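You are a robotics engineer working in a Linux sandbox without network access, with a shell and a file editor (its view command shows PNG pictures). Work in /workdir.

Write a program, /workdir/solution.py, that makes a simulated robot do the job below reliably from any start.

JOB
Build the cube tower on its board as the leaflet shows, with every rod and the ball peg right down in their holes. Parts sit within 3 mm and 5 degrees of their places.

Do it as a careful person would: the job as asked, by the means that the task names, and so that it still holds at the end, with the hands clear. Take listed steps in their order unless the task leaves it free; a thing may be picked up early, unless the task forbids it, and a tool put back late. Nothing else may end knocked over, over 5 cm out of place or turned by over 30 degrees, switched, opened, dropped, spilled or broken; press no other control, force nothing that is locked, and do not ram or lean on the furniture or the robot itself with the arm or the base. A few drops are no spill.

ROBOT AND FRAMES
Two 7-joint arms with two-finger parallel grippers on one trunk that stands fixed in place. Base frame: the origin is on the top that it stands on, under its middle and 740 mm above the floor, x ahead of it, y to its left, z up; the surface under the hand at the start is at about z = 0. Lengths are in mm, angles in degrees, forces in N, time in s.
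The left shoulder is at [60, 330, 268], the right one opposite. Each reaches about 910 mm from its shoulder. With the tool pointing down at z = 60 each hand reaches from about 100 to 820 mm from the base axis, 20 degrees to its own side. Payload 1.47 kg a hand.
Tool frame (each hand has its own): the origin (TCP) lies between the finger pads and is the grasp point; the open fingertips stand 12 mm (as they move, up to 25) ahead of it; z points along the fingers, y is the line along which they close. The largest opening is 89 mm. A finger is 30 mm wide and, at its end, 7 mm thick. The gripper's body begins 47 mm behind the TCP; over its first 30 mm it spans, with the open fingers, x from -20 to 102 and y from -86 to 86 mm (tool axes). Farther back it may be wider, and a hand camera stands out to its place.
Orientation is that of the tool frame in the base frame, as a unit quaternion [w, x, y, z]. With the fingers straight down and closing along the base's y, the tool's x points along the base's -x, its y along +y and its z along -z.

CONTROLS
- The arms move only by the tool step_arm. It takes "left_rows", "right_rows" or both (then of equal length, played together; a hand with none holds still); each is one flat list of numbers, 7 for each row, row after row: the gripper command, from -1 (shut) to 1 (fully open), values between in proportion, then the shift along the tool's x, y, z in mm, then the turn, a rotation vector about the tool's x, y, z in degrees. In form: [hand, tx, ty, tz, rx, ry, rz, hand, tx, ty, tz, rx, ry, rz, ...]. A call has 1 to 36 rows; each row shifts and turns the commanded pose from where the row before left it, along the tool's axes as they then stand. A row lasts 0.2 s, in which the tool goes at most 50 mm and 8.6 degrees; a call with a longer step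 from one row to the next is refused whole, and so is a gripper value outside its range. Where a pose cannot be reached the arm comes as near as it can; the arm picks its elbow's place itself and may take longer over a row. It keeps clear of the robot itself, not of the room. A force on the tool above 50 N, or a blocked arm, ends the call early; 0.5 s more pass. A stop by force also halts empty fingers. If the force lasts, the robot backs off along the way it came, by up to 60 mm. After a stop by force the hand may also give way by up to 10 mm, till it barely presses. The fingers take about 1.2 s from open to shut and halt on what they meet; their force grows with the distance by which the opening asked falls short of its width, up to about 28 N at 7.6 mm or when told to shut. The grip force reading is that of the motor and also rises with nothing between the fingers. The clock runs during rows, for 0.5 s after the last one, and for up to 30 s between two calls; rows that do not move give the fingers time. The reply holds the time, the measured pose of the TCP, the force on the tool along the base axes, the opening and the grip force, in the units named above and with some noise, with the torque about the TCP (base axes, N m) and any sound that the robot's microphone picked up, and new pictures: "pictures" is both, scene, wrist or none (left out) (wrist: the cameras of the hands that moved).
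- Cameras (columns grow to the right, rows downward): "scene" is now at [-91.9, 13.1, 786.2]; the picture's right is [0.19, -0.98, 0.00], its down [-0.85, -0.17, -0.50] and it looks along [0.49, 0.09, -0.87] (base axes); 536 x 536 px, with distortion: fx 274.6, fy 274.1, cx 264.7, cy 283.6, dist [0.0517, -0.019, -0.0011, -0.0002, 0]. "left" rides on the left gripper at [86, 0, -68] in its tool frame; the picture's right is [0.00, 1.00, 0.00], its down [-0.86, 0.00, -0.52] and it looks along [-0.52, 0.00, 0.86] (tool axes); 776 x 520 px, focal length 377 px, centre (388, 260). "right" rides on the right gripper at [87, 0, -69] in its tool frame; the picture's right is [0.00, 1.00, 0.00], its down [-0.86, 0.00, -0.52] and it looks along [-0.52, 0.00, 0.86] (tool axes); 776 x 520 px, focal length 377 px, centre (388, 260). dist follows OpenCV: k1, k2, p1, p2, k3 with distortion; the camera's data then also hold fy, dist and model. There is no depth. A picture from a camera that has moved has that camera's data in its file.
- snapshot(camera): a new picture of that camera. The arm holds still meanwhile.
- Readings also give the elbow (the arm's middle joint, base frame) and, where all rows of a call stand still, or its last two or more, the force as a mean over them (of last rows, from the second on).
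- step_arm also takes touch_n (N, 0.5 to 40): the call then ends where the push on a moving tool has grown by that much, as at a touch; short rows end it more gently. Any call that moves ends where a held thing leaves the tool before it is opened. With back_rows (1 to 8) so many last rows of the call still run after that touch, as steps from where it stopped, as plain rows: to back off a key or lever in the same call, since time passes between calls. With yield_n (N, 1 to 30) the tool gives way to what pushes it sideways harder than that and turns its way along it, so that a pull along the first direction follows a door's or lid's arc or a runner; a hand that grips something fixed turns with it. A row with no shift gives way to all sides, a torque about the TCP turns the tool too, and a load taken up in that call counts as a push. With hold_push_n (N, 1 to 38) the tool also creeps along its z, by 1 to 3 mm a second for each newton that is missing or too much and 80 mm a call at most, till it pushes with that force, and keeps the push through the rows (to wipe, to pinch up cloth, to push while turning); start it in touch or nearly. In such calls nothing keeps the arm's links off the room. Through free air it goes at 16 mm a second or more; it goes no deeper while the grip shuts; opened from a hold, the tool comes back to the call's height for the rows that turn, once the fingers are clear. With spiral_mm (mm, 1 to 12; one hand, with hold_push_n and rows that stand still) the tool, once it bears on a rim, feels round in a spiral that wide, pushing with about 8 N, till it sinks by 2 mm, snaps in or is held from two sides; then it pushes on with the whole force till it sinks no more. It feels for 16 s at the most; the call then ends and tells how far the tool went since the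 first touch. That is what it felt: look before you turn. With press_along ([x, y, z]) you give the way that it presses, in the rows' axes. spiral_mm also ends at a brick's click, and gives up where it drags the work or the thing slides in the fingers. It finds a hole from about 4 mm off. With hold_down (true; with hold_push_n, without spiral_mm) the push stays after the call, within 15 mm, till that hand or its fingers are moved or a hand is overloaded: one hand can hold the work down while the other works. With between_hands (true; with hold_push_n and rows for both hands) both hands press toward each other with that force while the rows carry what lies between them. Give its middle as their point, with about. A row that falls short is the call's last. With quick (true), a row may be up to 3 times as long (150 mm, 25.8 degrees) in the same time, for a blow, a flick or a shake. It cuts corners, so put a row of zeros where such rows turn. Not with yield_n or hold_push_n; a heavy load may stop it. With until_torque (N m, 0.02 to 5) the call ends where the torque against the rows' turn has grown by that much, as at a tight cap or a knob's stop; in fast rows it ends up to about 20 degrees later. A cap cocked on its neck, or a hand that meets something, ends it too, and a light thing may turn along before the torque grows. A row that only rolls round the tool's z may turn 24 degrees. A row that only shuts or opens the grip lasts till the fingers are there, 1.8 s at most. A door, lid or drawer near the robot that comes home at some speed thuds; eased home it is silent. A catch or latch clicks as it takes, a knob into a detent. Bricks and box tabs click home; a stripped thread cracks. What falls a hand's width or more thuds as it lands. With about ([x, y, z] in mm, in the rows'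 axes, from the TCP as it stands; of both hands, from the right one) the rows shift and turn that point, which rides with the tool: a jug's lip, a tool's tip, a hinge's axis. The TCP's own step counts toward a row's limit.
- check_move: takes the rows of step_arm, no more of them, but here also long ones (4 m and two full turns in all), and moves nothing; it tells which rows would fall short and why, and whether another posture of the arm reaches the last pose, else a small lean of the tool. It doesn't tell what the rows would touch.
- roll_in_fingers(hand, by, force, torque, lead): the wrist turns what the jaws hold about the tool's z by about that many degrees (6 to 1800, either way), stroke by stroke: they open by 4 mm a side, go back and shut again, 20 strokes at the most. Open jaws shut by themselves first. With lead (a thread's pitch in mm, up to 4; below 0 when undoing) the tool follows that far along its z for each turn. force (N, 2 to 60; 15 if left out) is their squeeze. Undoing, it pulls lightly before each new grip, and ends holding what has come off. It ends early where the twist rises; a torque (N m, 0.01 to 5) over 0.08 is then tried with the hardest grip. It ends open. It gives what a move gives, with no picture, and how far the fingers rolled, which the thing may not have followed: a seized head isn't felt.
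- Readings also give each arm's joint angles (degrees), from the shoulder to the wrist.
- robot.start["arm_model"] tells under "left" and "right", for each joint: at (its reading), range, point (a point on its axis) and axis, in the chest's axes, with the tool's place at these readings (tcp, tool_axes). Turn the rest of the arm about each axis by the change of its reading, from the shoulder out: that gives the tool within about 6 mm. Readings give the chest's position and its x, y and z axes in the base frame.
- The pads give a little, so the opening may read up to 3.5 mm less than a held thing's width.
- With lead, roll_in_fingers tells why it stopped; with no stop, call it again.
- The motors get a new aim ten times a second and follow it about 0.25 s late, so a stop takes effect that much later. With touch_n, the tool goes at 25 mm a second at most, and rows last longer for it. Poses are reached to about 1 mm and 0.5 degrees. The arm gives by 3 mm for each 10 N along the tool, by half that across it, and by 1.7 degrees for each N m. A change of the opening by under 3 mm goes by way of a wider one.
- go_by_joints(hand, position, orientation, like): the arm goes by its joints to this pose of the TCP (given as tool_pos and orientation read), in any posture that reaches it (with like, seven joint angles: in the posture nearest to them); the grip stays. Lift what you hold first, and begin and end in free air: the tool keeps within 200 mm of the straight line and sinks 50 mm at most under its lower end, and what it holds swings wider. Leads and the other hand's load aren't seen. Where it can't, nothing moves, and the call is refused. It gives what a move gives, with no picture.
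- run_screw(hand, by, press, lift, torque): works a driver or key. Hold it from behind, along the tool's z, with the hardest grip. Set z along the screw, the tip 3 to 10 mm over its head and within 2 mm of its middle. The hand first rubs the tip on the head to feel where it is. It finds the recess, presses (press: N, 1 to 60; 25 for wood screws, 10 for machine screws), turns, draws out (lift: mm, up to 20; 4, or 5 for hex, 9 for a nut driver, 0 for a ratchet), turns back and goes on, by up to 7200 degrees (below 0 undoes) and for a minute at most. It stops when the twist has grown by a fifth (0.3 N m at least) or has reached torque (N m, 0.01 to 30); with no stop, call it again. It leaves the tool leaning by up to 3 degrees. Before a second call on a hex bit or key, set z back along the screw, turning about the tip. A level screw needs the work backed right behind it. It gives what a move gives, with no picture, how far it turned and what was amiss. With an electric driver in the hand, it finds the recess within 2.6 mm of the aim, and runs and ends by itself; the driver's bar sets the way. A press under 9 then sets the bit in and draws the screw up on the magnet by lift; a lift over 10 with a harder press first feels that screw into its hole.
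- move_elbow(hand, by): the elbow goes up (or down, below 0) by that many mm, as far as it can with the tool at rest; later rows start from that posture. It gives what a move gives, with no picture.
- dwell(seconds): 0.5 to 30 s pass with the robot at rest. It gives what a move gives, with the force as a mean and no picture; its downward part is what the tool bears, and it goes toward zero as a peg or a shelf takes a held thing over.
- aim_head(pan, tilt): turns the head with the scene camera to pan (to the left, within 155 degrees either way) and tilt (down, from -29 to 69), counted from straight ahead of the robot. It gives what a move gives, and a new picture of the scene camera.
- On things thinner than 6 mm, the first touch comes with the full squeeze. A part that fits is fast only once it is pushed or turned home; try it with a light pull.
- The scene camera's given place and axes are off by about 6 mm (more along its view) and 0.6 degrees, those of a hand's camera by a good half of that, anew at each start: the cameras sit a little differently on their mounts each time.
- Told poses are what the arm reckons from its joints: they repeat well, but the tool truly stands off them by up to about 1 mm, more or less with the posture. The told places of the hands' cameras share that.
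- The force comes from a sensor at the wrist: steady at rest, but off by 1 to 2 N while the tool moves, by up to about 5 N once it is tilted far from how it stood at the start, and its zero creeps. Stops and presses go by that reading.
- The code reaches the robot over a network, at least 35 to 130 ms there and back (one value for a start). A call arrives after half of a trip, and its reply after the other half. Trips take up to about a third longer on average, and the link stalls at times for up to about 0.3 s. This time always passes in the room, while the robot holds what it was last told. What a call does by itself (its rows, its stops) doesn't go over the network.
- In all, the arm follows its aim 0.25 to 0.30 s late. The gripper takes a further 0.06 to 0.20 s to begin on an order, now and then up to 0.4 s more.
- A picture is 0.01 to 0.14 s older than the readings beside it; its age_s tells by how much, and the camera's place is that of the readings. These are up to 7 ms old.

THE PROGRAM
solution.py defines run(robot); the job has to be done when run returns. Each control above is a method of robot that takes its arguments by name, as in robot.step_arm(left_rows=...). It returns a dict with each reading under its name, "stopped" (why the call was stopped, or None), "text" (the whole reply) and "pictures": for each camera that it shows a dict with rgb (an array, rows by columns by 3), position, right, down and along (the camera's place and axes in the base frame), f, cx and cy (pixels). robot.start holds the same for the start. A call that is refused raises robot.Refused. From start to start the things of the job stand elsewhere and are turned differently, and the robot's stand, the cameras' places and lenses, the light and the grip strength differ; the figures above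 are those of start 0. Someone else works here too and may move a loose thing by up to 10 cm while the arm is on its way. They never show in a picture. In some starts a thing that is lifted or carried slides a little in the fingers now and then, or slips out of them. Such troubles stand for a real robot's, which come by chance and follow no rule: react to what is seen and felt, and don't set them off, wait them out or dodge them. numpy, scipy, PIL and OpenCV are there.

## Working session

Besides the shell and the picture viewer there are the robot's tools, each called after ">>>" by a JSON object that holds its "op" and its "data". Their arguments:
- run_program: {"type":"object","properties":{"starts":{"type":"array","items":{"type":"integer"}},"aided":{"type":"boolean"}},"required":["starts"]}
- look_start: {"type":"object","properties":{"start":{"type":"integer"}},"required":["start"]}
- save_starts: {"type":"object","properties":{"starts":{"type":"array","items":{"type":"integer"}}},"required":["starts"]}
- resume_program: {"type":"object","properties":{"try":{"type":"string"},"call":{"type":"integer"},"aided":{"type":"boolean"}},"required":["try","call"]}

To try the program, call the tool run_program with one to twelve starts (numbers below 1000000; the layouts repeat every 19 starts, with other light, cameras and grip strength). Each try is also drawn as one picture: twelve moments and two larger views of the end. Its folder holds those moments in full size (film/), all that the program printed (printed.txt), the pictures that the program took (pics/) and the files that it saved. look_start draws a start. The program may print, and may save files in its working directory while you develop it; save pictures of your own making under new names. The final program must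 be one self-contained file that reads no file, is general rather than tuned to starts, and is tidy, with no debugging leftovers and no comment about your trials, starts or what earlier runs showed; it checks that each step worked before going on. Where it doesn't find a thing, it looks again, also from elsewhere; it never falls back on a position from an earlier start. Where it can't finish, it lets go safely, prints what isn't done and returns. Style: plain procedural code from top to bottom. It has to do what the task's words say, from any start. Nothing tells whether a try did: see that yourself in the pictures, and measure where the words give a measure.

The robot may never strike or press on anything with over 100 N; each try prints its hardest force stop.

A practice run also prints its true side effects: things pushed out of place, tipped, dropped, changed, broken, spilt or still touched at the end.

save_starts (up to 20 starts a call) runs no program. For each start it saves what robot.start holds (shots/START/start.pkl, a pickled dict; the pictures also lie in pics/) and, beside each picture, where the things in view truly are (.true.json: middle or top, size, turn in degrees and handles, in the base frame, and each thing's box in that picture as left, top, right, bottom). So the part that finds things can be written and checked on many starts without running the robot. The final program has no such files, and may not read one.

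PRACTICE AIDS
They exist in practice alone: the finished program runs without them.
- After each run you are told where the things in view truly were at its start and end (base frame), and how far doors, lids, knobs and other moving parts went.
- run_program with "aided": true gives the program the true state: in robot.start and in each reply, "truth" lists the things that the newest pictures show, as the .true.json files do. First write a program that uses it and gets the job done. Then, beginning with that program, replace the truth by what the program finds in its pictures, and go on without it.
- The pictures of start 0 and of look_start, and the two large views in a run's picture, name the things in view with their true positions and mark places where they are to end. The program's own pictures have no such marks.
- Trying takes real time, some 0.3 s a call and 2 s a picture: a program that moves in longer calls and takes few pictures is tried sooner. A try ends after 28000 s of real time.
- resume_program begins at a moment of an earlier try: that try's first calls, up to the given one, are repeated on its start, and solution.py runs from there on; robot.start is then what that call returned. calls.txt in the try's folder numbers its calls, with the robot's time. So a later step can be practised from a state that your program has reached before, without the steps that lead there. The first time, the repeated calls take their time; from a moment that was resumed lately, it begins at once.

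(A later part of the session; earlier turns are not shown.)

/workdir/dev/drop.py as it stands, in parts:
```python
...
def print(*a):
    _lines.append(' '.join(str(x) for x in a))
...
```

>>> {"op": "run_program", "data": {"starts": [181,182,183,184,185,186,187,188,189,190,191,192]}}

```text
start 181: the program ran to its end; ended at 585 s after 391 calls; force stops 0; side effects: none; picture: runs/033_start181/film.png
truly, at the start (base frame, mm): silver rod middle [304.0, 186.0, 32.0], turned -92.0 degrees; silver rod middle [302.0, 142.0, 32.0], turned -92.0 degrees; silver rod middle [300.0, 98.0, 32.0], turned -92.0 degrees; silver rod middle [348.0, 184.0, 32.0], turned -92.0 degrees; brown two-cube link middle [437.0, 123.0, 14.0], turned -103.0 degrees; brown two-cube link middle [510.0, 65.0, 14.0], turned -81.0 degrees; silver rod middle [346.0, 140.0, 32.0], turned -92.0 degrees; silver rod middle [344.0, 96.0, 32.0], turned -92.0 degrees; silver rod middle [224.0, -257.0, 32.0], turned -77.0 degrees; silver rod middle [234.0, -300.0, 32.0], turned -77.0 degrees; red three-cube link middle [472.0, -324.0, 14.0], turned 15.0 degrees; red three-cube link middle [348.0, -454.0, 14.0], turned -2.0 degrees; silver rod middle [244.0, -343.0, 32.0], turned -77.0 degrees; silver rod middle [267.0, -247.0, 32.0], turned -77.0 degrees; red three-cube link middle [463.0, -233.0, 14.0], turned 32.0 degrees; silver rod middle [277.0, -290.0, 32.0], turned -77.0 degrees
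truly, at the end (base frame, mm): silver rod middle [336.0, -80.0, 195.0], turned -117.0 degrees; silver rod middle [285.0, -130.0, 33.0], turned -100.0 degrees; brown two-cube link middle [285.0, -80.0, 60.0], turned -90.0 degrees; brown two-cube link middle [385.0, -80.0, 60.0], turned -90.0 degrees; silver rod middle [285.0, -30.0, 33.0], turned -120.0 degrees; silver rod middle [285.0, -30.0, 87.0], turned -21.0 degrees; red three-cube link middle [335.0, -130.0, 114.0], turned 0.0 degrees; red three-cube link middle [336.0, -80.0, 168.0], turned 90.0 degrees; red three-cube link middle [335.0, -30.0, 114.0], turned 0.0 degrees; silver rod middle [385.0, -30.0, 87.0], turned -40.0 degrees; brown cube middle [336.0, -80.0, 222.0], turned 0.0 degrees; yellow ball peg middle [336.0, -80.0, 245.0], turned -33.0 degrees; rod rack middle [324.0, 141.0, 10.0], turned -92.0 degrees; rod rack middle [255.0, -295.0, 10.0], turned -77.0 degrees
The tower is built.

start 182: the program ran to its end; ended at 540 s after 357 calls; force stops 0; side effects: none; picture: runs/033_start182/film.png
truly, at the start (base frame, mm): silver rod middle [272.0, 180.0, 32.0], turned -105.0 degrees; silver rod middle [261.0, 138.0, 32.0], turned -105.0 degrees; silver rod middle [315.0, 169.0, 32.0], turned -105.0 degrees; brown two-cube link middle [410.0, 154.0, 14.0], turned -121.0 degrees; brown two-cube link middle [609.0, 202.0, 14.0], turned -106.0 degrees; silver rod middle [303.0, 126.0, 32.0], turned -105.0 degrees; silver rod middle [292.0, 84.0, 32.0], turned -105.0 degrees; red three-cube link middle [78.0, -180.0, 14.0], turned 114.0 degrees; red three-cube link middle [463.0, -233.0, 14.0], turned 85.0 degrees; red three-cube link middle [503.0, -28.0, 14.0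], turned 85.0 degrees; brown cube middle [377.0, 294.0, 14.0], turned 41.0 degrees; yellow ball peg middle [323.0, -315.0, 29.0], turned -96.0 degrees; tower board middle [335.0, -80.0, 10.0], turned -90.0 degrees; leaflet middle [672.0, -117.0, 133.0], turned -90.0 degrees; rod rack middle [306.0, -269.0, 10.0], turned -96.0 degrees; rod rack middle [282.0, 132.0, 10.0], turned -105.0 degrees
truly, at the end (base frame, mm): silver rod middle [335.0, -80.0, 195.0], turned -140.0 degrees; silver rod middle [285.0, -130.0, 33.0], turned -121.0 degrees; brown two-cube link middle [385.0, -80.0, 60.0], turned 90.0 degrees; brown two-cube link middle [285.0, -80.0, 60.0], turned 90.0 degrees; silver rod middle [285.0, -30.0, 87.0], turned -121.0 degrees; silver rod middle [385.0, -30.0, 87.0], turned -80.0 degrees; red three-cube link middle [335.0, -80.0, 168.0], turned 90.0 degrees; red three-cube link middle [335.0, -30.0, 114.0], turned 0.0 degrees; red three-cube link middle [335.0, -130.0, 114.0], turned 0.0 degrees; brown cube middle [335.0, -80.0, 222.0], turned 0.0 degrees; yellow ball peg middle [335.0, -80.0, 245.0], turned -51.0 degrees; rod rack middle [281.0, 132.0, 10.0], turned -106.0 degrees; rod rack middle [305.0, -269.0, 10.0], turned -96.0 degrees
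The tower is built.

start 183: the program ran to its end; ended at 573 s after 378 calls; force stops 0; side effects: none; picture: runs/033_start183/film.png
truly, at the start (base frame, mm): silver rod middle [231.0, 203.0, 32.0], turned -68.0 degrees; silver rod middle [247.0, 162.0, 32.0], turned -68.0 degrees; silver rod middle [263.0, 121.0, 32.0], turned -68.0 degrees; silver rod middle [272.0, 219.0, 32.0], turned -68.0 degrees; brown two-cube link middle [376.0, 170.0, 14.0], turned -78.0 degrees; brown two-cube link middle [553.0, 310.0, 14.0], turned 30.0 degrees; silver rod middle [288.0, 178.0, 32.0], turned -68.0 degrees; silver rod middle [304.0, 137.0, 32.0], turned -68.0 degrees; silver rod middle [252.0, -214.0, 32.0], turned -86.0 degrees; silver rod middle [255.0, -258.0, 32.0], turned -86.0 degrees; red three-cube link middle [318.0, -427.0, 14.0], turned 171.0 degrees; red three-cube link middle [419.0, -311.0, 14.0], turned -164.0 degrees; silver rod middle [258.0, -302.0, 32.0], turned -86.0 degrees; silver rod middle [296.0, -211.0, 32.0], turned -86.0 degrees; red three-cube link middle [502.0, 12.0, 14.0], turned -80.0 degrees; silver rod middle [299.0, -255.0, 32.0], turned -86.0 degrees
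truly, at the end (base frame, mm): silver rod middle [385.0, -30.0, 87.0], turned -61.0 degrees; silver rod middle [335.0, -80.0, 195.0], turned -100.0 degrees; brown two-cube link middle [385.0, -80.0, 60.0], turned -90.0 degrees; brown two-cube link middle [285.0, -80.0, 60.0], turned -90.0 degrees; silver rod middle [285.0, -130.0, 33.0], turned -80.0 degrees; red three-cube link middle [335.0, -80.0, 168.0], turned -90.0 degrees; red three-cube link middle [335.0, -130.0, 114.0], turned 180.0 degrees; silver rod middle [285.0, -30.0, 87.0], turned -80.0 degrees; silver rod middle [385.0, -30.0, 33.0], turned -79.0 degrees; red three-cube link middle [335.0, -30.0, 114.0], turned 0.0 degrees; brown cube middle [335.0, -80.0, 222.0], turned 179.0 degrees; yellow ball peg middle [335.0, -80.0, 245.0], turned -53.0 degrees; rod rack middle [267.0, 170.0, 10.0], turned -68.0 degrees; rod rack middle [276.0, -255.0, 10.0], turned -86.0 degrees
The tower is built.

start 184: the program ran to its end; ended at 634 s after 401 calls; force stops 0; side effects: none; picture: runs/033_start184/film.png
truly, at the start (base frame, mm): silver rod middle [231.0, 297.0, 32.0], turned -63.0 degrees; silver rod middle [251.0, 258.0, 32.0], turned -63.0 degrees; silver rod middle [251.0, 356.0, 32.0], turned -63.0 degrees; brown two-cube link middle [432.0, 382.0, 14.0], turned 87.0 degrees; brown two-cube link middle [539.0, 422.0, 14.0], turned 49.0 degrees; silver rod middle [271.0, 317.0, 32.0], turned -63.0 degrees; silver rod middle [290.0, 277.0, 32.0], turned -63.0 degrees; red three-cube link middle [133.0, -150.0, 14.0], turned -165.0 degrees; red three-cube link middle [496.0, -119.0, 14.0], turned 127.0 degrees; silver rod middle [255.0, -119.0, 32.0], turned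 -102.0 degrees; red three-cube link middle [521.0, 58.0, 14.0], turned -106.0 degrees; brown cube middle [367.0, 529.0, 14.0], turned 27.0 degrees; yellow ball peg middle [369.0, -85.0, 21.0], turned 44.0 degrees; leaflet middle [677.0, 116.0, 133.0], turned -90.0 degrees; tower board middle [335.0, 120.0, 10.0], turned -90.0 degrees; rod rack middle [286.0, -81.0, 10.0], turned -102.0 degrees
truly, at the end (base frame, mm): brown two-cube link middle [385.0, 120.0, 60.0], turned -90.0 degrees; brown two-cube link middle [285.0, 119.0, 60.0], turned 90.0 degrees; red three-cube link middle [336.0, 120.0, 168.0], turned -90.0 degrees; red three-cube link middle [335.0, 70.0, 114.0], turned -180.0 degrees; silver rod middle [336.0, 120.0, 195.0], turned -80.0 degrees; silver rod middle [285.0, 70.0, 33.0], turned -100.0 degrees; red three-cube link middle [335.0, 170.0, 114.0], turned 0.0 degrees; silver rod middle [285.0, 69.0, 87.0], turned -79.0 degrees; brown cube middle [336.0, 120.0, 222.0], turned 0.0 degrees; yellow ball peg middle [336.0, 119.0, 245.0], turned 68.0 degrees; rod rack middle [286.0, -80.0, 10.0], turned -102.0 degrees; rod rack middle [251.0, 307.0, 10.0], turned -63.0 degrees
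Trying again: the brown link slipped out of the fingers
Trying again: the brown link has to be gripped another way
The tower is built.

start 185: the program ran to its end; ended at 552 s after 368 calls; force stops 0; side effects: none; picture: runs/033_start185/film.png
truly, at the start (base frame, mm): silver rod middle [357.0, 151.0, 32.0], turned -100.0 degrees; brown two-cube link middle [461.0, 93.0, 14.0], turned 114.0 degrees; brown two-cube link middle [163.0, 259.0, 14.0], turned -86.0 degrees; silver rod middle [349.0, 108.0, 32.0], turned -100.0 degrees; silver rod middle [342.0, 65.0, 32.0], turned -100.0 degrees; silver rod middle [334.0, -228.0, 32.0], turned -77.0 degrees; silver rod middle [344.0, -271.0, 32.0], turned -77.0 degrees; red three-cube link middle [497.0, -151.0, 14.0], turned 117.0 degrees; red three-cube link middle [527.0, -388.0, 14.0], turned 28.0 degrees; silver rod middle [353.0, -314.0, 32.0], turned -77.0 degrees; silver rod middle [377.0, -218.0, 32.0], turned -77.0 degrees; red three-cube link middle [133.0, -183.0, 14.0], turned -103.0 degrees; silver rod middle [387.0, -261.0, 32.0], turned -77.0 degrees; brown cube middle [508.0, 229.0, 14.0], turned 41.0 degrees; yellow ball peg middle [268.0, -238.0, 21.0], turned 103.0 degrees; rod rack middle [365.0, -266.0, 10.0], turned -77.0 degrees
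truly, at the end (base frame, mm): silver rod middle [285.0, -130.0, 33.0], turned -120.0 degrees; brown two-cube link middle [385.0, -80.0, 60.0], turned 90.0 degrees; brown two-cube link middle [285.0, -80.0, 60.0], turned 90.0 degrees; red three-cube link middle [335.0, -30.0, 114.0], turned 180.0 degrees; red three-cube link middle [336.0, -80.0, 168.0], turned -90.0 degrees; red three-cube link middle [335.0, -130.0, 114.0], turned -180.0 degrees; brown cube middle [336.0, -80.0, 222.0], turned 0.0 degrees; yellow ball peg middle [335.0, -80.0, 245.0], turned 97.0 degrees; rod rack middle [328.0, 112.0, 10.0], turned -100.0 degrees; rod rack middle [365.0, -266.0, 10.0], turned -77.0 degrees
The tower is built.

start 186: the program ran to its end; ended at 579 s after 369 calls; force stops 0; side effects: none; picture: runs/033_start186/film.png
truly, at the start (base frame, mm): silver rod middle [141.0, 100.0, 32.0], turned -63.0 degrees; silver rod middle [161.0, 61.0, 32.0], turned -63.0 degrees; silver rod middle [181.0, 22.0, 32.0], turned -63.0 degrees; silver rod middle [180.0, 120.0, 32.0], turned -63.0 degrees; brown two-cube link middle [231.0, 270.0, 14.0], turned -6.0 degrees; brown two-cube link middle [567.0, 118.0, 14.0], turned -178.0 degrees; silver rod middle [200.0, 81.0, 32.0], turned -63.0 degrees; silver rod middle [220.0, 42.0, 32.0], turned -63.0 degrees; silver rod middle [165.0, -288.0, 32.0], turned -81.0 degrees; silver rod middle [172.0, -332.0, 32.0], turned -81.0 degrees; red three-cube link middle [345.0, -310.0, 14.0], turned 122.0 degrees; red three-cube link middle [443.0, -355.0, 14.0], turned -84.0 degrees; silver rod middle [179.0, -375.0, 32.0], turned -81.0 degrees; silver rod middle [209.0, -282.0, 32.0], turned -81.0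 degrees; red three-cube link middle [441.0, -124.0, 14.0], turned -106.0 degrees; silver rod middle [215.0, -325.0, 32.0], turned -81.0 degrees
truly, at the end (base frame, mm): silver rod middle [335.0, -80.0, 87.0], turned -60.0 degrees; silver rod middle [335.0, -180.0, 33.0], turned -60.0 degrees; silver rod middle [286.0, -130.0, 195.0], turned -60.0 degrees; brown two-cube link middle [235.0, -130.0, 60.0], turned -90.0 degrees; brown two-cube link middle [335.0, -130.0, 60.0], turned 90.0 degrees; silver rod middle [235.0, -180.0, 87.0], turned -80.0 degrees; silver rod middle [235.0, -180.0, 33.0], turned -81.0 degrees; silver rod middle [236.0, -80.0, 87.0], turned -139.0 degrees; red three-cube link middle [285.0, -180.0, 114.0], turned -180.0 degrees; red three-cube link middle [286.0, -130.0, 168.0], turned 90.0 degrees; red three-cube link middle [286.0, -80.0, 114.0], turned -180.0 degrees; brown cube middle [285.0, -130.0, 222.0], turned -180.0 degrees; yellow ball peg middle [285.0, -130.0, 245.0], turned -140.0 degrees; rod rack middle [194.0, -328.0, 10.0], turned -81.0 degrees; rod rack middle [180.0, 71.0, 10.0], turned -63.0 degrees
Trying again: the brown link is no longer where it was
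The tower is built.

start 187: the program ran to its end; ended at 549 s after 368 calls; force stops 0; side effects: none; picture: runs/033_start187/film.png
truly, at the start (base frame, mm): silver rod middle [228.0, 116.0, 32.0], turned -115.0 degrees; silver rod middle [210.0, 76.0, 32.0], turned -115.0 degrees; silver rod middle [192.0, 36.0, 32.0], turned -115.0 degrees; silver rod middle [268.0, 98.0, 32.0], turned -115.0 degrees; brown two-cube link middle [382.0, 98.0, 14.0], turned -172.0 degrees; brown two-cube link middle [589.0, 165.0, 14.0], turned -129.0 degrees; silver rod middle [250.0, 58.0, 32.0], turned -115.0 degrees; silver rod middle [232.0, 18.0, 32.0], turned -115.0 degrees; silver rod middle [186.0, -295.0, 32.0], turned -69.0 degrees; red three-cube link middle [521.0, -235.0, 14.0], turned -104.0 degrees; red three-cube link middle [468.0, -474.0, 14.0], turned 68.0 degrees; silver rod middle [218.0, -377.0, 32.0], turned -69.0 degrees; silver rod middle [227.0, -279.0, 32.0], turned -69.0 degrees; red three-cube link middle [468.0, -81.0, 14.0], turned -106.0 degrees; silver rod middle [243.0, -320.0, 32.0], turned -69.0 degrees; brown cube middle [482.0, 159.0, 14.0], turned -142.0 degrees
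truly, at the end (base frame, mm): silver rod middle [336.0, -130.0, 195.0], turned -120.0 degrees; silver rod middle [287.0, -180.0, 33.0], turned -100.0 degrees; brown two-cube link middle [386.0, -129.0, 60.0], turned 91.0 degrees; brown two-cube link middle [286.0, -130.0, 60.0], turned 90.0 degrees; silver rod middle [286.0, -80.0, 87.0], turned -40.0 degrees; red three-cube link middle [337.0, -180.0, 114.0], turned -179.0 degrees; red three-cube link middle [336.0, -130.0, 168.0], turned 90.0 degrees; red three-cube link middle [336.0, -80.0, 114.0], turned -179.0 degrees; silver rod middle [386.0, -79.0, 87.0], turned -40.0 degrees; brown cube middle [336.0, -130.0, 222.0], turned -179.0 degrees; yellow ball peg middle [336.0, -130.0, 245.0], turned 167.0 degrees; rod rack middle [230.0, 68.0, 10.0], turned -114.0 degrees; rod rack middle [223.0, -328.0, 10.0], turned -69.0 degrees
The tower is built.

start 188: the program ran to its end; ended at 577 s after 363 calls; force stops 0; side effects: none; picture: runs/033_start188/film.png
truly, at the start (base frame, mm): silver rod middle [285.0, 221.0, 32.0], turned -113.0 degrees; silver rod middle [267.0, 181.0, 32.0], turned -113.0 degrees; silver rod middle [325.0, 204.0, 32.0], turned -113.0 degrees; brown two-cube link middle [398.0, 102.0, 14.0], turned 78.0 degrees; brown two-cube link middle [551.0, 247.0, 14.0], turned -34.0 degrees; silver rod middle [308.0, 163.0, 32.0], turned -113.0 degrees; silver rod middle [291.0, 123.0, 32.0], turned -113.0 degrees; silver rod middle [144.0, -239.0, 32.0], turned -65.0 degrees; silver rod middle [163.0, -279.0, 32.0], turned -65.0 degrees; red three-cube link middle [379.0, -278.0, 14.0], turned 105.0 degrees; red three-cube link middle [524.0, -409.0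, 14.0], turned -4.0 degrees; silver rod middle [181.0, -319.0, 32.0], turned -65.0 degrees; silver rod middle [184.0, -221.0, 32.0], turned -65.0 degrees; red three-cube link middle [446.0, -253.0, 14.0], turned -95.0 degrees; silver rod middle [203.0, -261.0, 32.0], turned -65.0 degrees; brown cube middle [410.0, 281.0, 14.0], turned -58.0 degrees
truly, at the end (base frame, mm): silver rod middle [336.0, -79.0, 195.0], turned -140.0 degrees; brown two-cube link middle [386.0, -80.0, 60.0], turned 90.0 degrees; brown two-cube link middle [285.0, -80.0, 60.0], turned -90.0 degrees; silver rod middle [386.0, -30.0, 87.0], turned -120.0 degrees; silver rod middle [285.0, -130.0, 33.0], turned -80.0 degrees; red three-cube link middle [336.0, -130.0, 114.0], turned 180.0 degrees; red three-cube link middle [336.0, -79.0, 168.0], turned 90.0 degrees; silver rod middle [286.0, -29.0, 87.0], turned -119.0 degrees; red three-cube link middle [336.0, -30.0, 114.0], turned 180.0 degrees; brown cube middle [336.0, -79.0, 222.0], turned -180.0 degrees; yellow ball peg middle [337.0, -79.0, 245.0], turned 80.0 degrees; rod rack middle [288.0, 172.0, 10.0], turned -113.0 degrees; rod rack middle [183.0, -270.0, 10.0], turned -65.0 degrees
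The tower is built.

start 189: the program ran to its end; ended at 569 s after 380 calls; force stops 0; side effects: none; picture: runs/033_start189/film.png
truly, at the start (base frame, mm): silver rod middle [193.0, 244.0, 32.0], turned -60.0 degrees; silver rod middle [215.0, 206.0, 32.0], turned -60.0 degrees; silver rod middle [237.0, 168.0, 32.0], turned -60.0 degrees; silver rod middle [232.0, 266.0, 32.0], turned -60.0 degrees; brown two-cube link middle [420.0, 98.0, 14.0], turned 87.0 degrees; brown two-cube link middle [446.0, 257.0, 14.0], turned 175.0 degrees; silver rod middle [253.0, 228.0, 32.0], turned -60.0 degrees; silver rod middle [275.0, 190.0, 32.0], turned -60.0 degrees; silver rod middle [225.0, -258.0, 32.0], turned -62.0 degrees; silver rod middle [246.0, -297.0, 32.0], turned -62.0 degrees; red three-cube link middle [412.0, -228.0, 14.0], turned -108.0 degrees; red three-cube link middle [495.0, -355.0, 14.0], turned -14.0 degrees; silver rod middle [267.0, -336.0, 32.0], turned -62.0 degrees; silver rod middle [263.0, -237.0, 32.0], turned -62.0 degrees; red three-cube link middle [428.0, -62.0, 14.0], turned 103.0 degrees; silver rod middle [284.0, -276.0, 32.0], turned -62.0 degrees
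truly, at the end (base frame, mm): silver rod middle [335.0, 21.0, 87.0], turned -80.0 degrees; brown two-cube link middle [335.0, -29.0, 60.0], turned 90.0 degrees; brown two-cube link middle [236.0, -29.0, 60.0], turned 90.0 degrees; silver rod middle [235.0, 21.0, 87.0], turned -79.0 degrees; silver rod middle [236.0, -80.0, 33.0], turned -20.0 degrees; silver rod middle [236.0, -80.0, 87.0], turned -40.0 degrees; red three-cube link middle [286.0, -79.0, 114.0], turned -180.0 degrees; red three-cube link middle [286.0, -29.0, 168.0], turned 90.0 degrees; silver rod middle [286.0, -29.0, 195.0], turned -40.0 degrees; silver rod middle [336.0, -79.0, 33.0], turned -60.0 degrees; red three-cube link middle [285.0, 21.0, 114.0], turned 0.0 degrees; brown cube middle [286.0, -30.0, 222.0], turned -180.0 degrees; yellow ball peg middle [286.0, -30.0, 245.0], turned 3.0 degrees; rod rack middle [265.0, -286.0, 10.0], turned -62.0 degrees; rod rack middle [235.0, 218.0, 10.0], turned -60.0 degrees
Trying again: the fingers did not close on the brown link
The tower is built.

start 190: the program ran to its end; ended at 740 s after 471 calls; force stops 0; side effects: none; picture: runs/033_start190/film.png
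truly, at the start (base frame, mm): silver rod middle [290.0, 278.0, 32.0], turned -95.0 degrees; silver rod middle [286.0, 234.0, 32.0], turned -95.0 degrees; silver rod middle [282.0, 190.0, 32.0], turned -95.0 degrees; silver rod middle [334.0, 274.0, 32.0], turned -95.0 degrees; brown two-cube link middle [224.0, 240.0, 14.0], turned 90.0 degrees; brown two-cube link middle [192.0, 400.0, 14.0], turned 156.0 degrees; silver rod middle [330.0, 230.0, 32.0], turned -95.0 degrees; silver rod middle [326.0, 186.0, 32.0], turned -95.0 degrees; silver rod middle [256.0, -121.0, 32.0], turned -94.0 degrees; silver rod middle [253.0, -164.0, 32.0], turned -94.0 degrees; red three-cube link middle [489.0, -64.0, 14.0], turned -76.0 degrees; red three-cube link middle [488.0, -213.0, 14.0], turned 121.0 degrees; silver rod middle [249.0, -208.0, 32.0], turned -94.0 degrees; silver rod middle [300.0, -124.0, 32.0], turned -94.0 degrees; red three-cube link middle [427.0, 214.0, 14.0], turned -91.0 degrees; silver rod middle [296.0, -168.0, 32.0], turned -94.0 degrees
truly, at the end (base frame, mm): silver rod middle [335.0, 19.0, 195.0], turned -121.0 degrees; silver rod middle [285.0, -30.0, 87.0], turned -139.0 degrees; silver rod middle [285.0, -30.0, 33.0], turned -120.0 degrees; brown two-cube link middle [385.0, 20.0, 60.0], turned 90.0 degrees; brown two-cube link middle [285.0, 20.0, 60.0], turned 90.0 degrees; silver rod middle [285.0, 70.0, 87.0], turned -119.0 degrees; silver rod middle [385.0, 70.0, 87.0], turned -80.0 degrees; red three-cube link middle [335.0, 69.0, 114.0], turned 180.0 degrees; red three-cube link middle [335.0, -31.0, 114.0], turned 180.0 degrees; silver rod middle [385.0, -30.0, 33.0], turned -99.0 degrees; red three-cube link middle [335.0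, 19.0, 168.0], turned 90.0 degrees; brown cube middle [335.0, 20.0, 222.0], turned -180.0 degrees; yellow ball peg middle [335.0, 20.0, 245.0], turned 76.0 degrees; rod rack middle [307.0, 231.0, 10.0], turned -95.0 degrees; rod rack middle [274.0, -166.0, 10.0], turned -94.0 degrees
Trying again: the brown link slipped out of the fingers
Trying again: stopped in row 2 (right hand): the held thing left the tool; the commanded pose is now the measured one
Trying again: the red link slipped out of the fingers
Trying another way: the red link slipped out of the fingers
Trying again: the red link slipped out of the fingers
Trying again: stopped in row 1 (left hand): the held thing left the tool; the commanded pose is now the measured one
Trying again: the red link has to be gripped another way
The tower is built.

start 191: the program ran to its end; ended at 597 s after 374 calls; force stops 0; side effects: none; picture: runs/033_start191/film.png
truly, at the start (base frame, mm): brown two-cube link middle [365.0, 332.0, 14.0], turned 105.0 degrees; brown two-cube link middle [498.0, 168.0, 14.0], turned 66.0 degrees; red three-cube link middle [501.0, -35.0, 14.0], turned -52.0 degrees; red three-cube link middle [557.0, -264.0, 14.0], turned -132.0 degrees; red three-cube link middle [152.0, 30.0, 14.0], turned -103.0 degrees; brown cube middle [521.0, 332.0, 14.0], turned -41.0 degrees; yellow ball peg middle [219.0, -208.0, 29.0], turned -87.0 degrees; leaflet middle [665.0, 41.0, 133.0], turned -91.0 degrees; tower board middle [335.0, 20.0, 10.0], turned -90.0 degrees; rod rack middle [253.0, 251.0, 10.0], turned -97.0 degrees
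truly, at the end (base frame, mm): brown two-cube link middle [285.0, 20.0, 60.0], turned 90.0 degrees; brown two-cube link middle [385.0, 20.0, 60.0], turned -90.0 degrees; silver rod middle [285.0, -30.0, 33.0], turned -121.0 degrees; red three-cube link middle [336.0, 70.0, 114.0], turned 0.0 degrees; red three-cube link middle [336.0, 20.0, 168.0], turned 90.0 degrees; silver rod middle [285.0, -30.0, 87.0], turned -60.0 degrees; red three-cube link middle [336.0, -30.0, 114.0], turned 0.0 degrees; brown cube middle [336.0, 20.0, 222.0], turned -90.0 degrees; yellow ball peg middle [336.0, 21.0, 245.0], turned -65.0 degrees; rod rack middle [253.0, 251.0, 10.0], turned -97.0 degrees; rod rack middle [195.0, -165.0, 10.0], turned -87.0 degrees
The tower is built.

start 192: the program ran to its end; ended at 714 s after 456 calls; force stops 0; side effects: none; picture: runs/033_start192/film.png
truly, at the start (base frame, mm): silver rod middle [214.0, 166.0, 32.0], turned -122.0 degrees; silver rod middle [191.0, 128.0, 32.0], turned -122.0 degrees; silver rod middle [168.0, 91.0, 32.0], turned -122.0 degrees; silver rod middle [251.0, 143.0, 32.0], turned -122.0 degrees; brown two-cube link middle [358.0, 188.0, 14.0], turned 106.0 degrees; brown two-cube link middle [444.0, 192.0, 14.0], turned -77.0 degrees; silver rod middle [228.0, 105.0, 32.0], turned -122.0 degrees; silver rod middle [205.0, 68.0, 32.0], turned -122.0 degrees; silver rod middle [200.0, -241.0, 32.0], turned -69.0 degrees; silver rod middle [216.0, -282.0, 32.0], turned -69.0 degrees; red three-cube link middle [358.0, -304.0, 14.0], turned -80.0 degrees; red three-cube link middle [446.0, -281.0, 14.0], turned -65.0 degrees; silver rod middle [232.0, -323.0, 32.0], turned -69.0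 degrees; silver rod middle [241.0, -225.0, 32.0], turned -69.0 degrees; red three-cube link middle [448.0, -106.0, 14.0], turned -138.0 degrees; silver rod middle [257.0, -266.0, 32.0], turned -69.0 degrees
truly, at the end (base frame, mm): silver rod middle [285.0, -80.0, 195.0], turned -157.0 degrees; silver rod middle [235.0, -130.0, 87.0], turned -120.0 degrees; silver rod middle [235.0, -130.0, 33.0], turned -120.0 degrees; brown two-cube link middle [335.0, -80.0, 60.0], turned 90.0 degrees; brown two-cube link middle [235.0, -80.0, 60.0], turned -90.0 degrees; silver rod middle [335.0, -130.0, 33.0], turned -120.0 degrees; silver rod middle [235.0, -30.0, 87.0], turned -20.0 degrees; red three-cube link middle [285.0, -80.0, 168.0], turned 90.0 degrees; red three-cube link middle [285.0, -130.0, 114.0], turned 0.0 degrees; red three-cube link middle [285.0, -30.0, 114.0], turned -180.0 degrees; silver rod middle [335.0, -30.0, 87.0], turned -60.0 degrees; brown cube middle [286.0, -79.0, 222.0], turned 0.0 degrees; yellow ball peg middle [286.0, -80.0, 245.0], turned -59.0 degrees; rod rack middle [237.0, -274.0, 10.0], turned -69.0 degrees; rod rack middle [209.0, 117.0, 10.0], turned -122.0 degrees
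Trying again: the red link slipped out of the fingers
Trying again: the ball peg does not seem to sit in its place
Trying again: the ball peg is no longer where it was
The tower is built.
```

```bash
cd /workdir; for s in $(seq 181 192); do cmp solution.py runs/033_start$s/solution.py; done; python3 - <<'E'
import glob
from PIL import Image, ImageDraw
sheet=Image.new("RGB",(4*388,3*260))
for k,s in enumerate(range(181,193)):
    f=sorted(glob.glob(f"/workdir/runs/033_start{s}/pics/*.png"))[-1]
    im=Image.open(f).convert("RGB").resize((388,260))
    ImageDraw.Draw(im).text((4,4),str(s),fill=(255,255,0))
    sheet.paste(im,((k%4)*388,(k//4)*260))
sheet.save("/workdir/dev/ends_033.png")
fs=sorted(glob.glob("/workdir/runs/033_start192/pics/*.png"))[-20:]
sheet=Image.new("RGB",(5*310,4*208))
for k,f in enumerate(fs):
    im=Image.open(f).convert("RGB").resize((310,208))
    ImageDraw.Draw(im).text((4,4),f.split('/')[-1],fill=(255,255,0))
    sheet.paste(im,((k%5)*310,(k//5)*208))
sheet.save("/workdir/dev/last_192.png")
E
```

```text
(no output)
```

View /workdir/dev/ends_033.png

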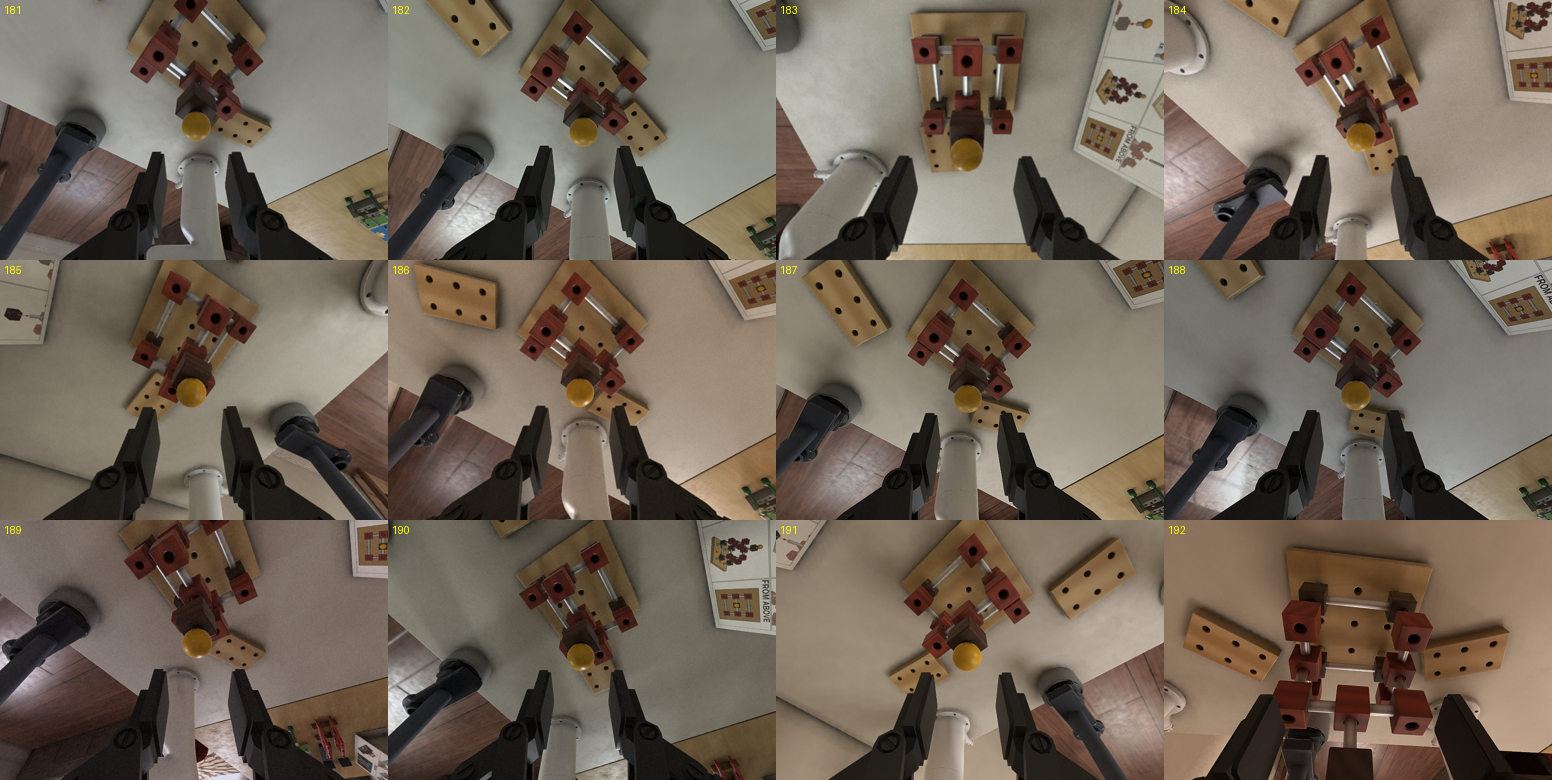

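View /workdir/dev/last_192.png

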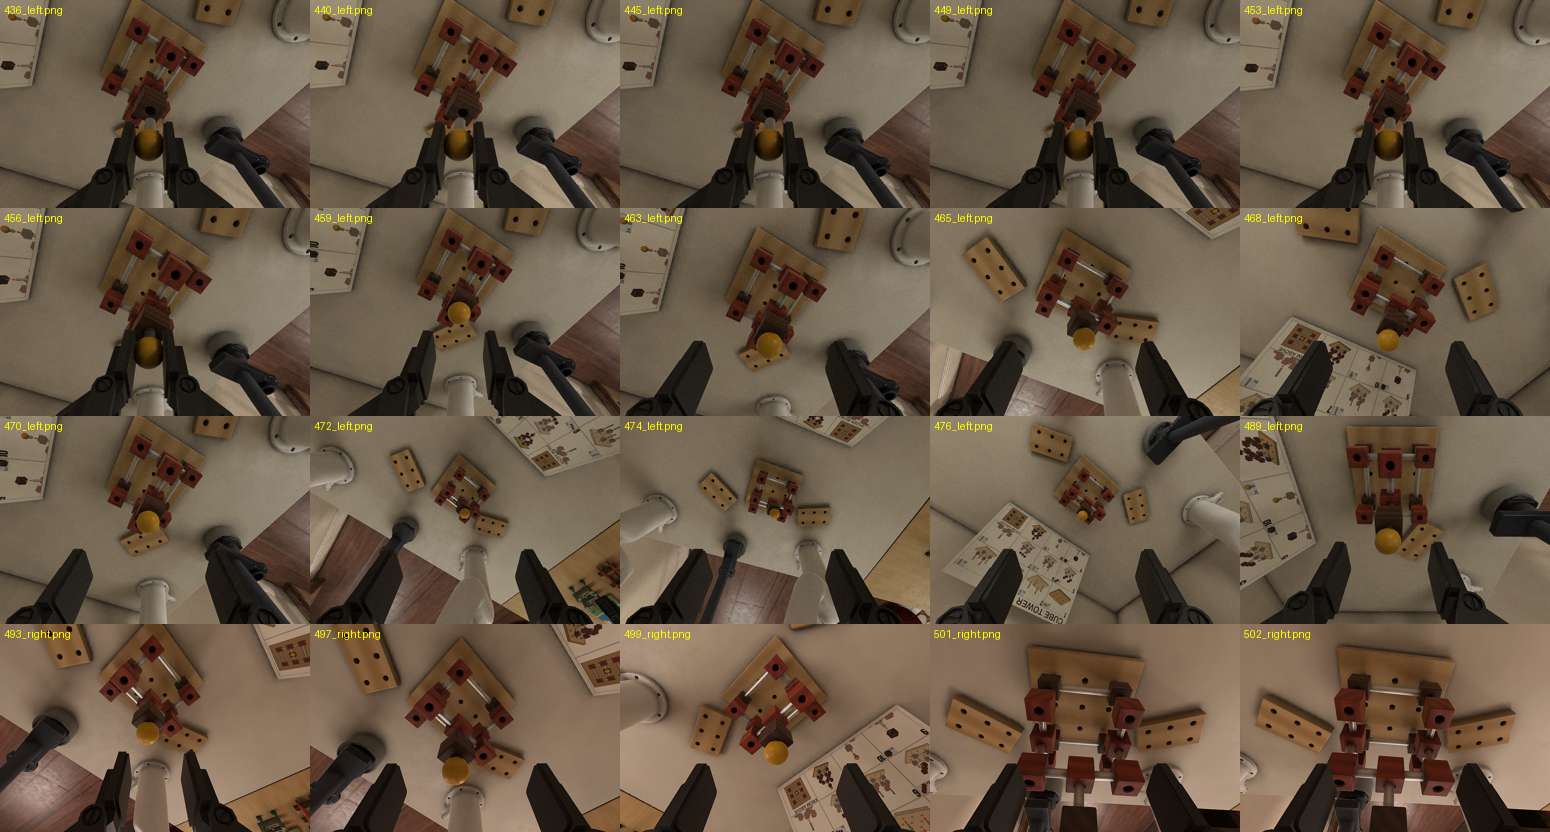

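View /workdir/runs/033_start192/film.png

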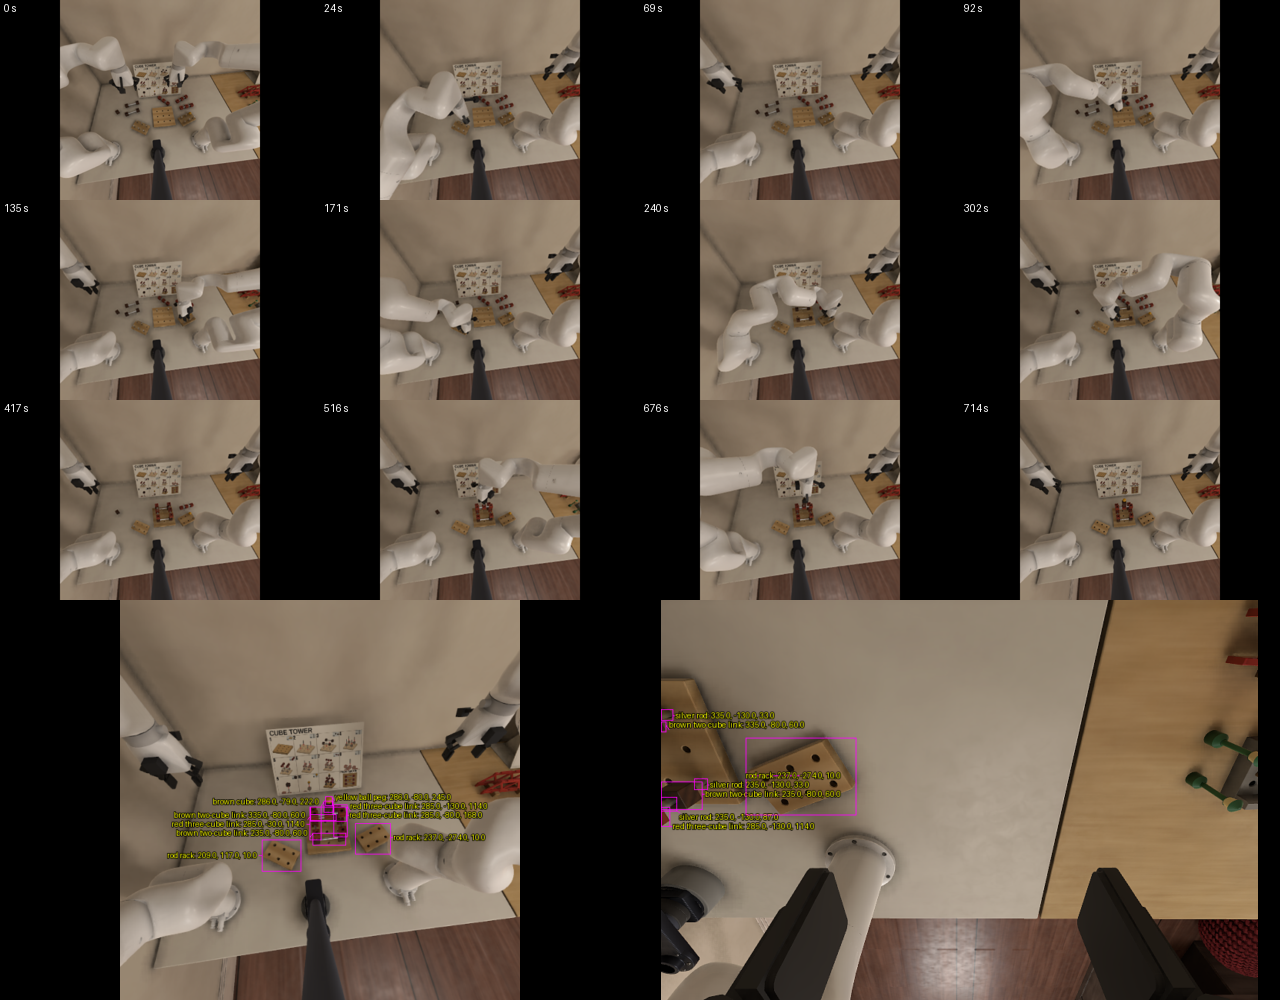

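```bash
cd /workdir; md5sum solution.py runs/033_start192/solution.py; python3 -c "import ast;ast.parse(open('solution.py').read());print('parses')"; grep -n -i -E "dbg|debug|open\(|pickle|truth|trial" solution.py
```

```text
18735c335b25f543804cbeb6ec7aaf2d  solution.py
18735c335b25f543804cbeb6ec7aaf2d  runs/033_start192/solution.py
parses
```

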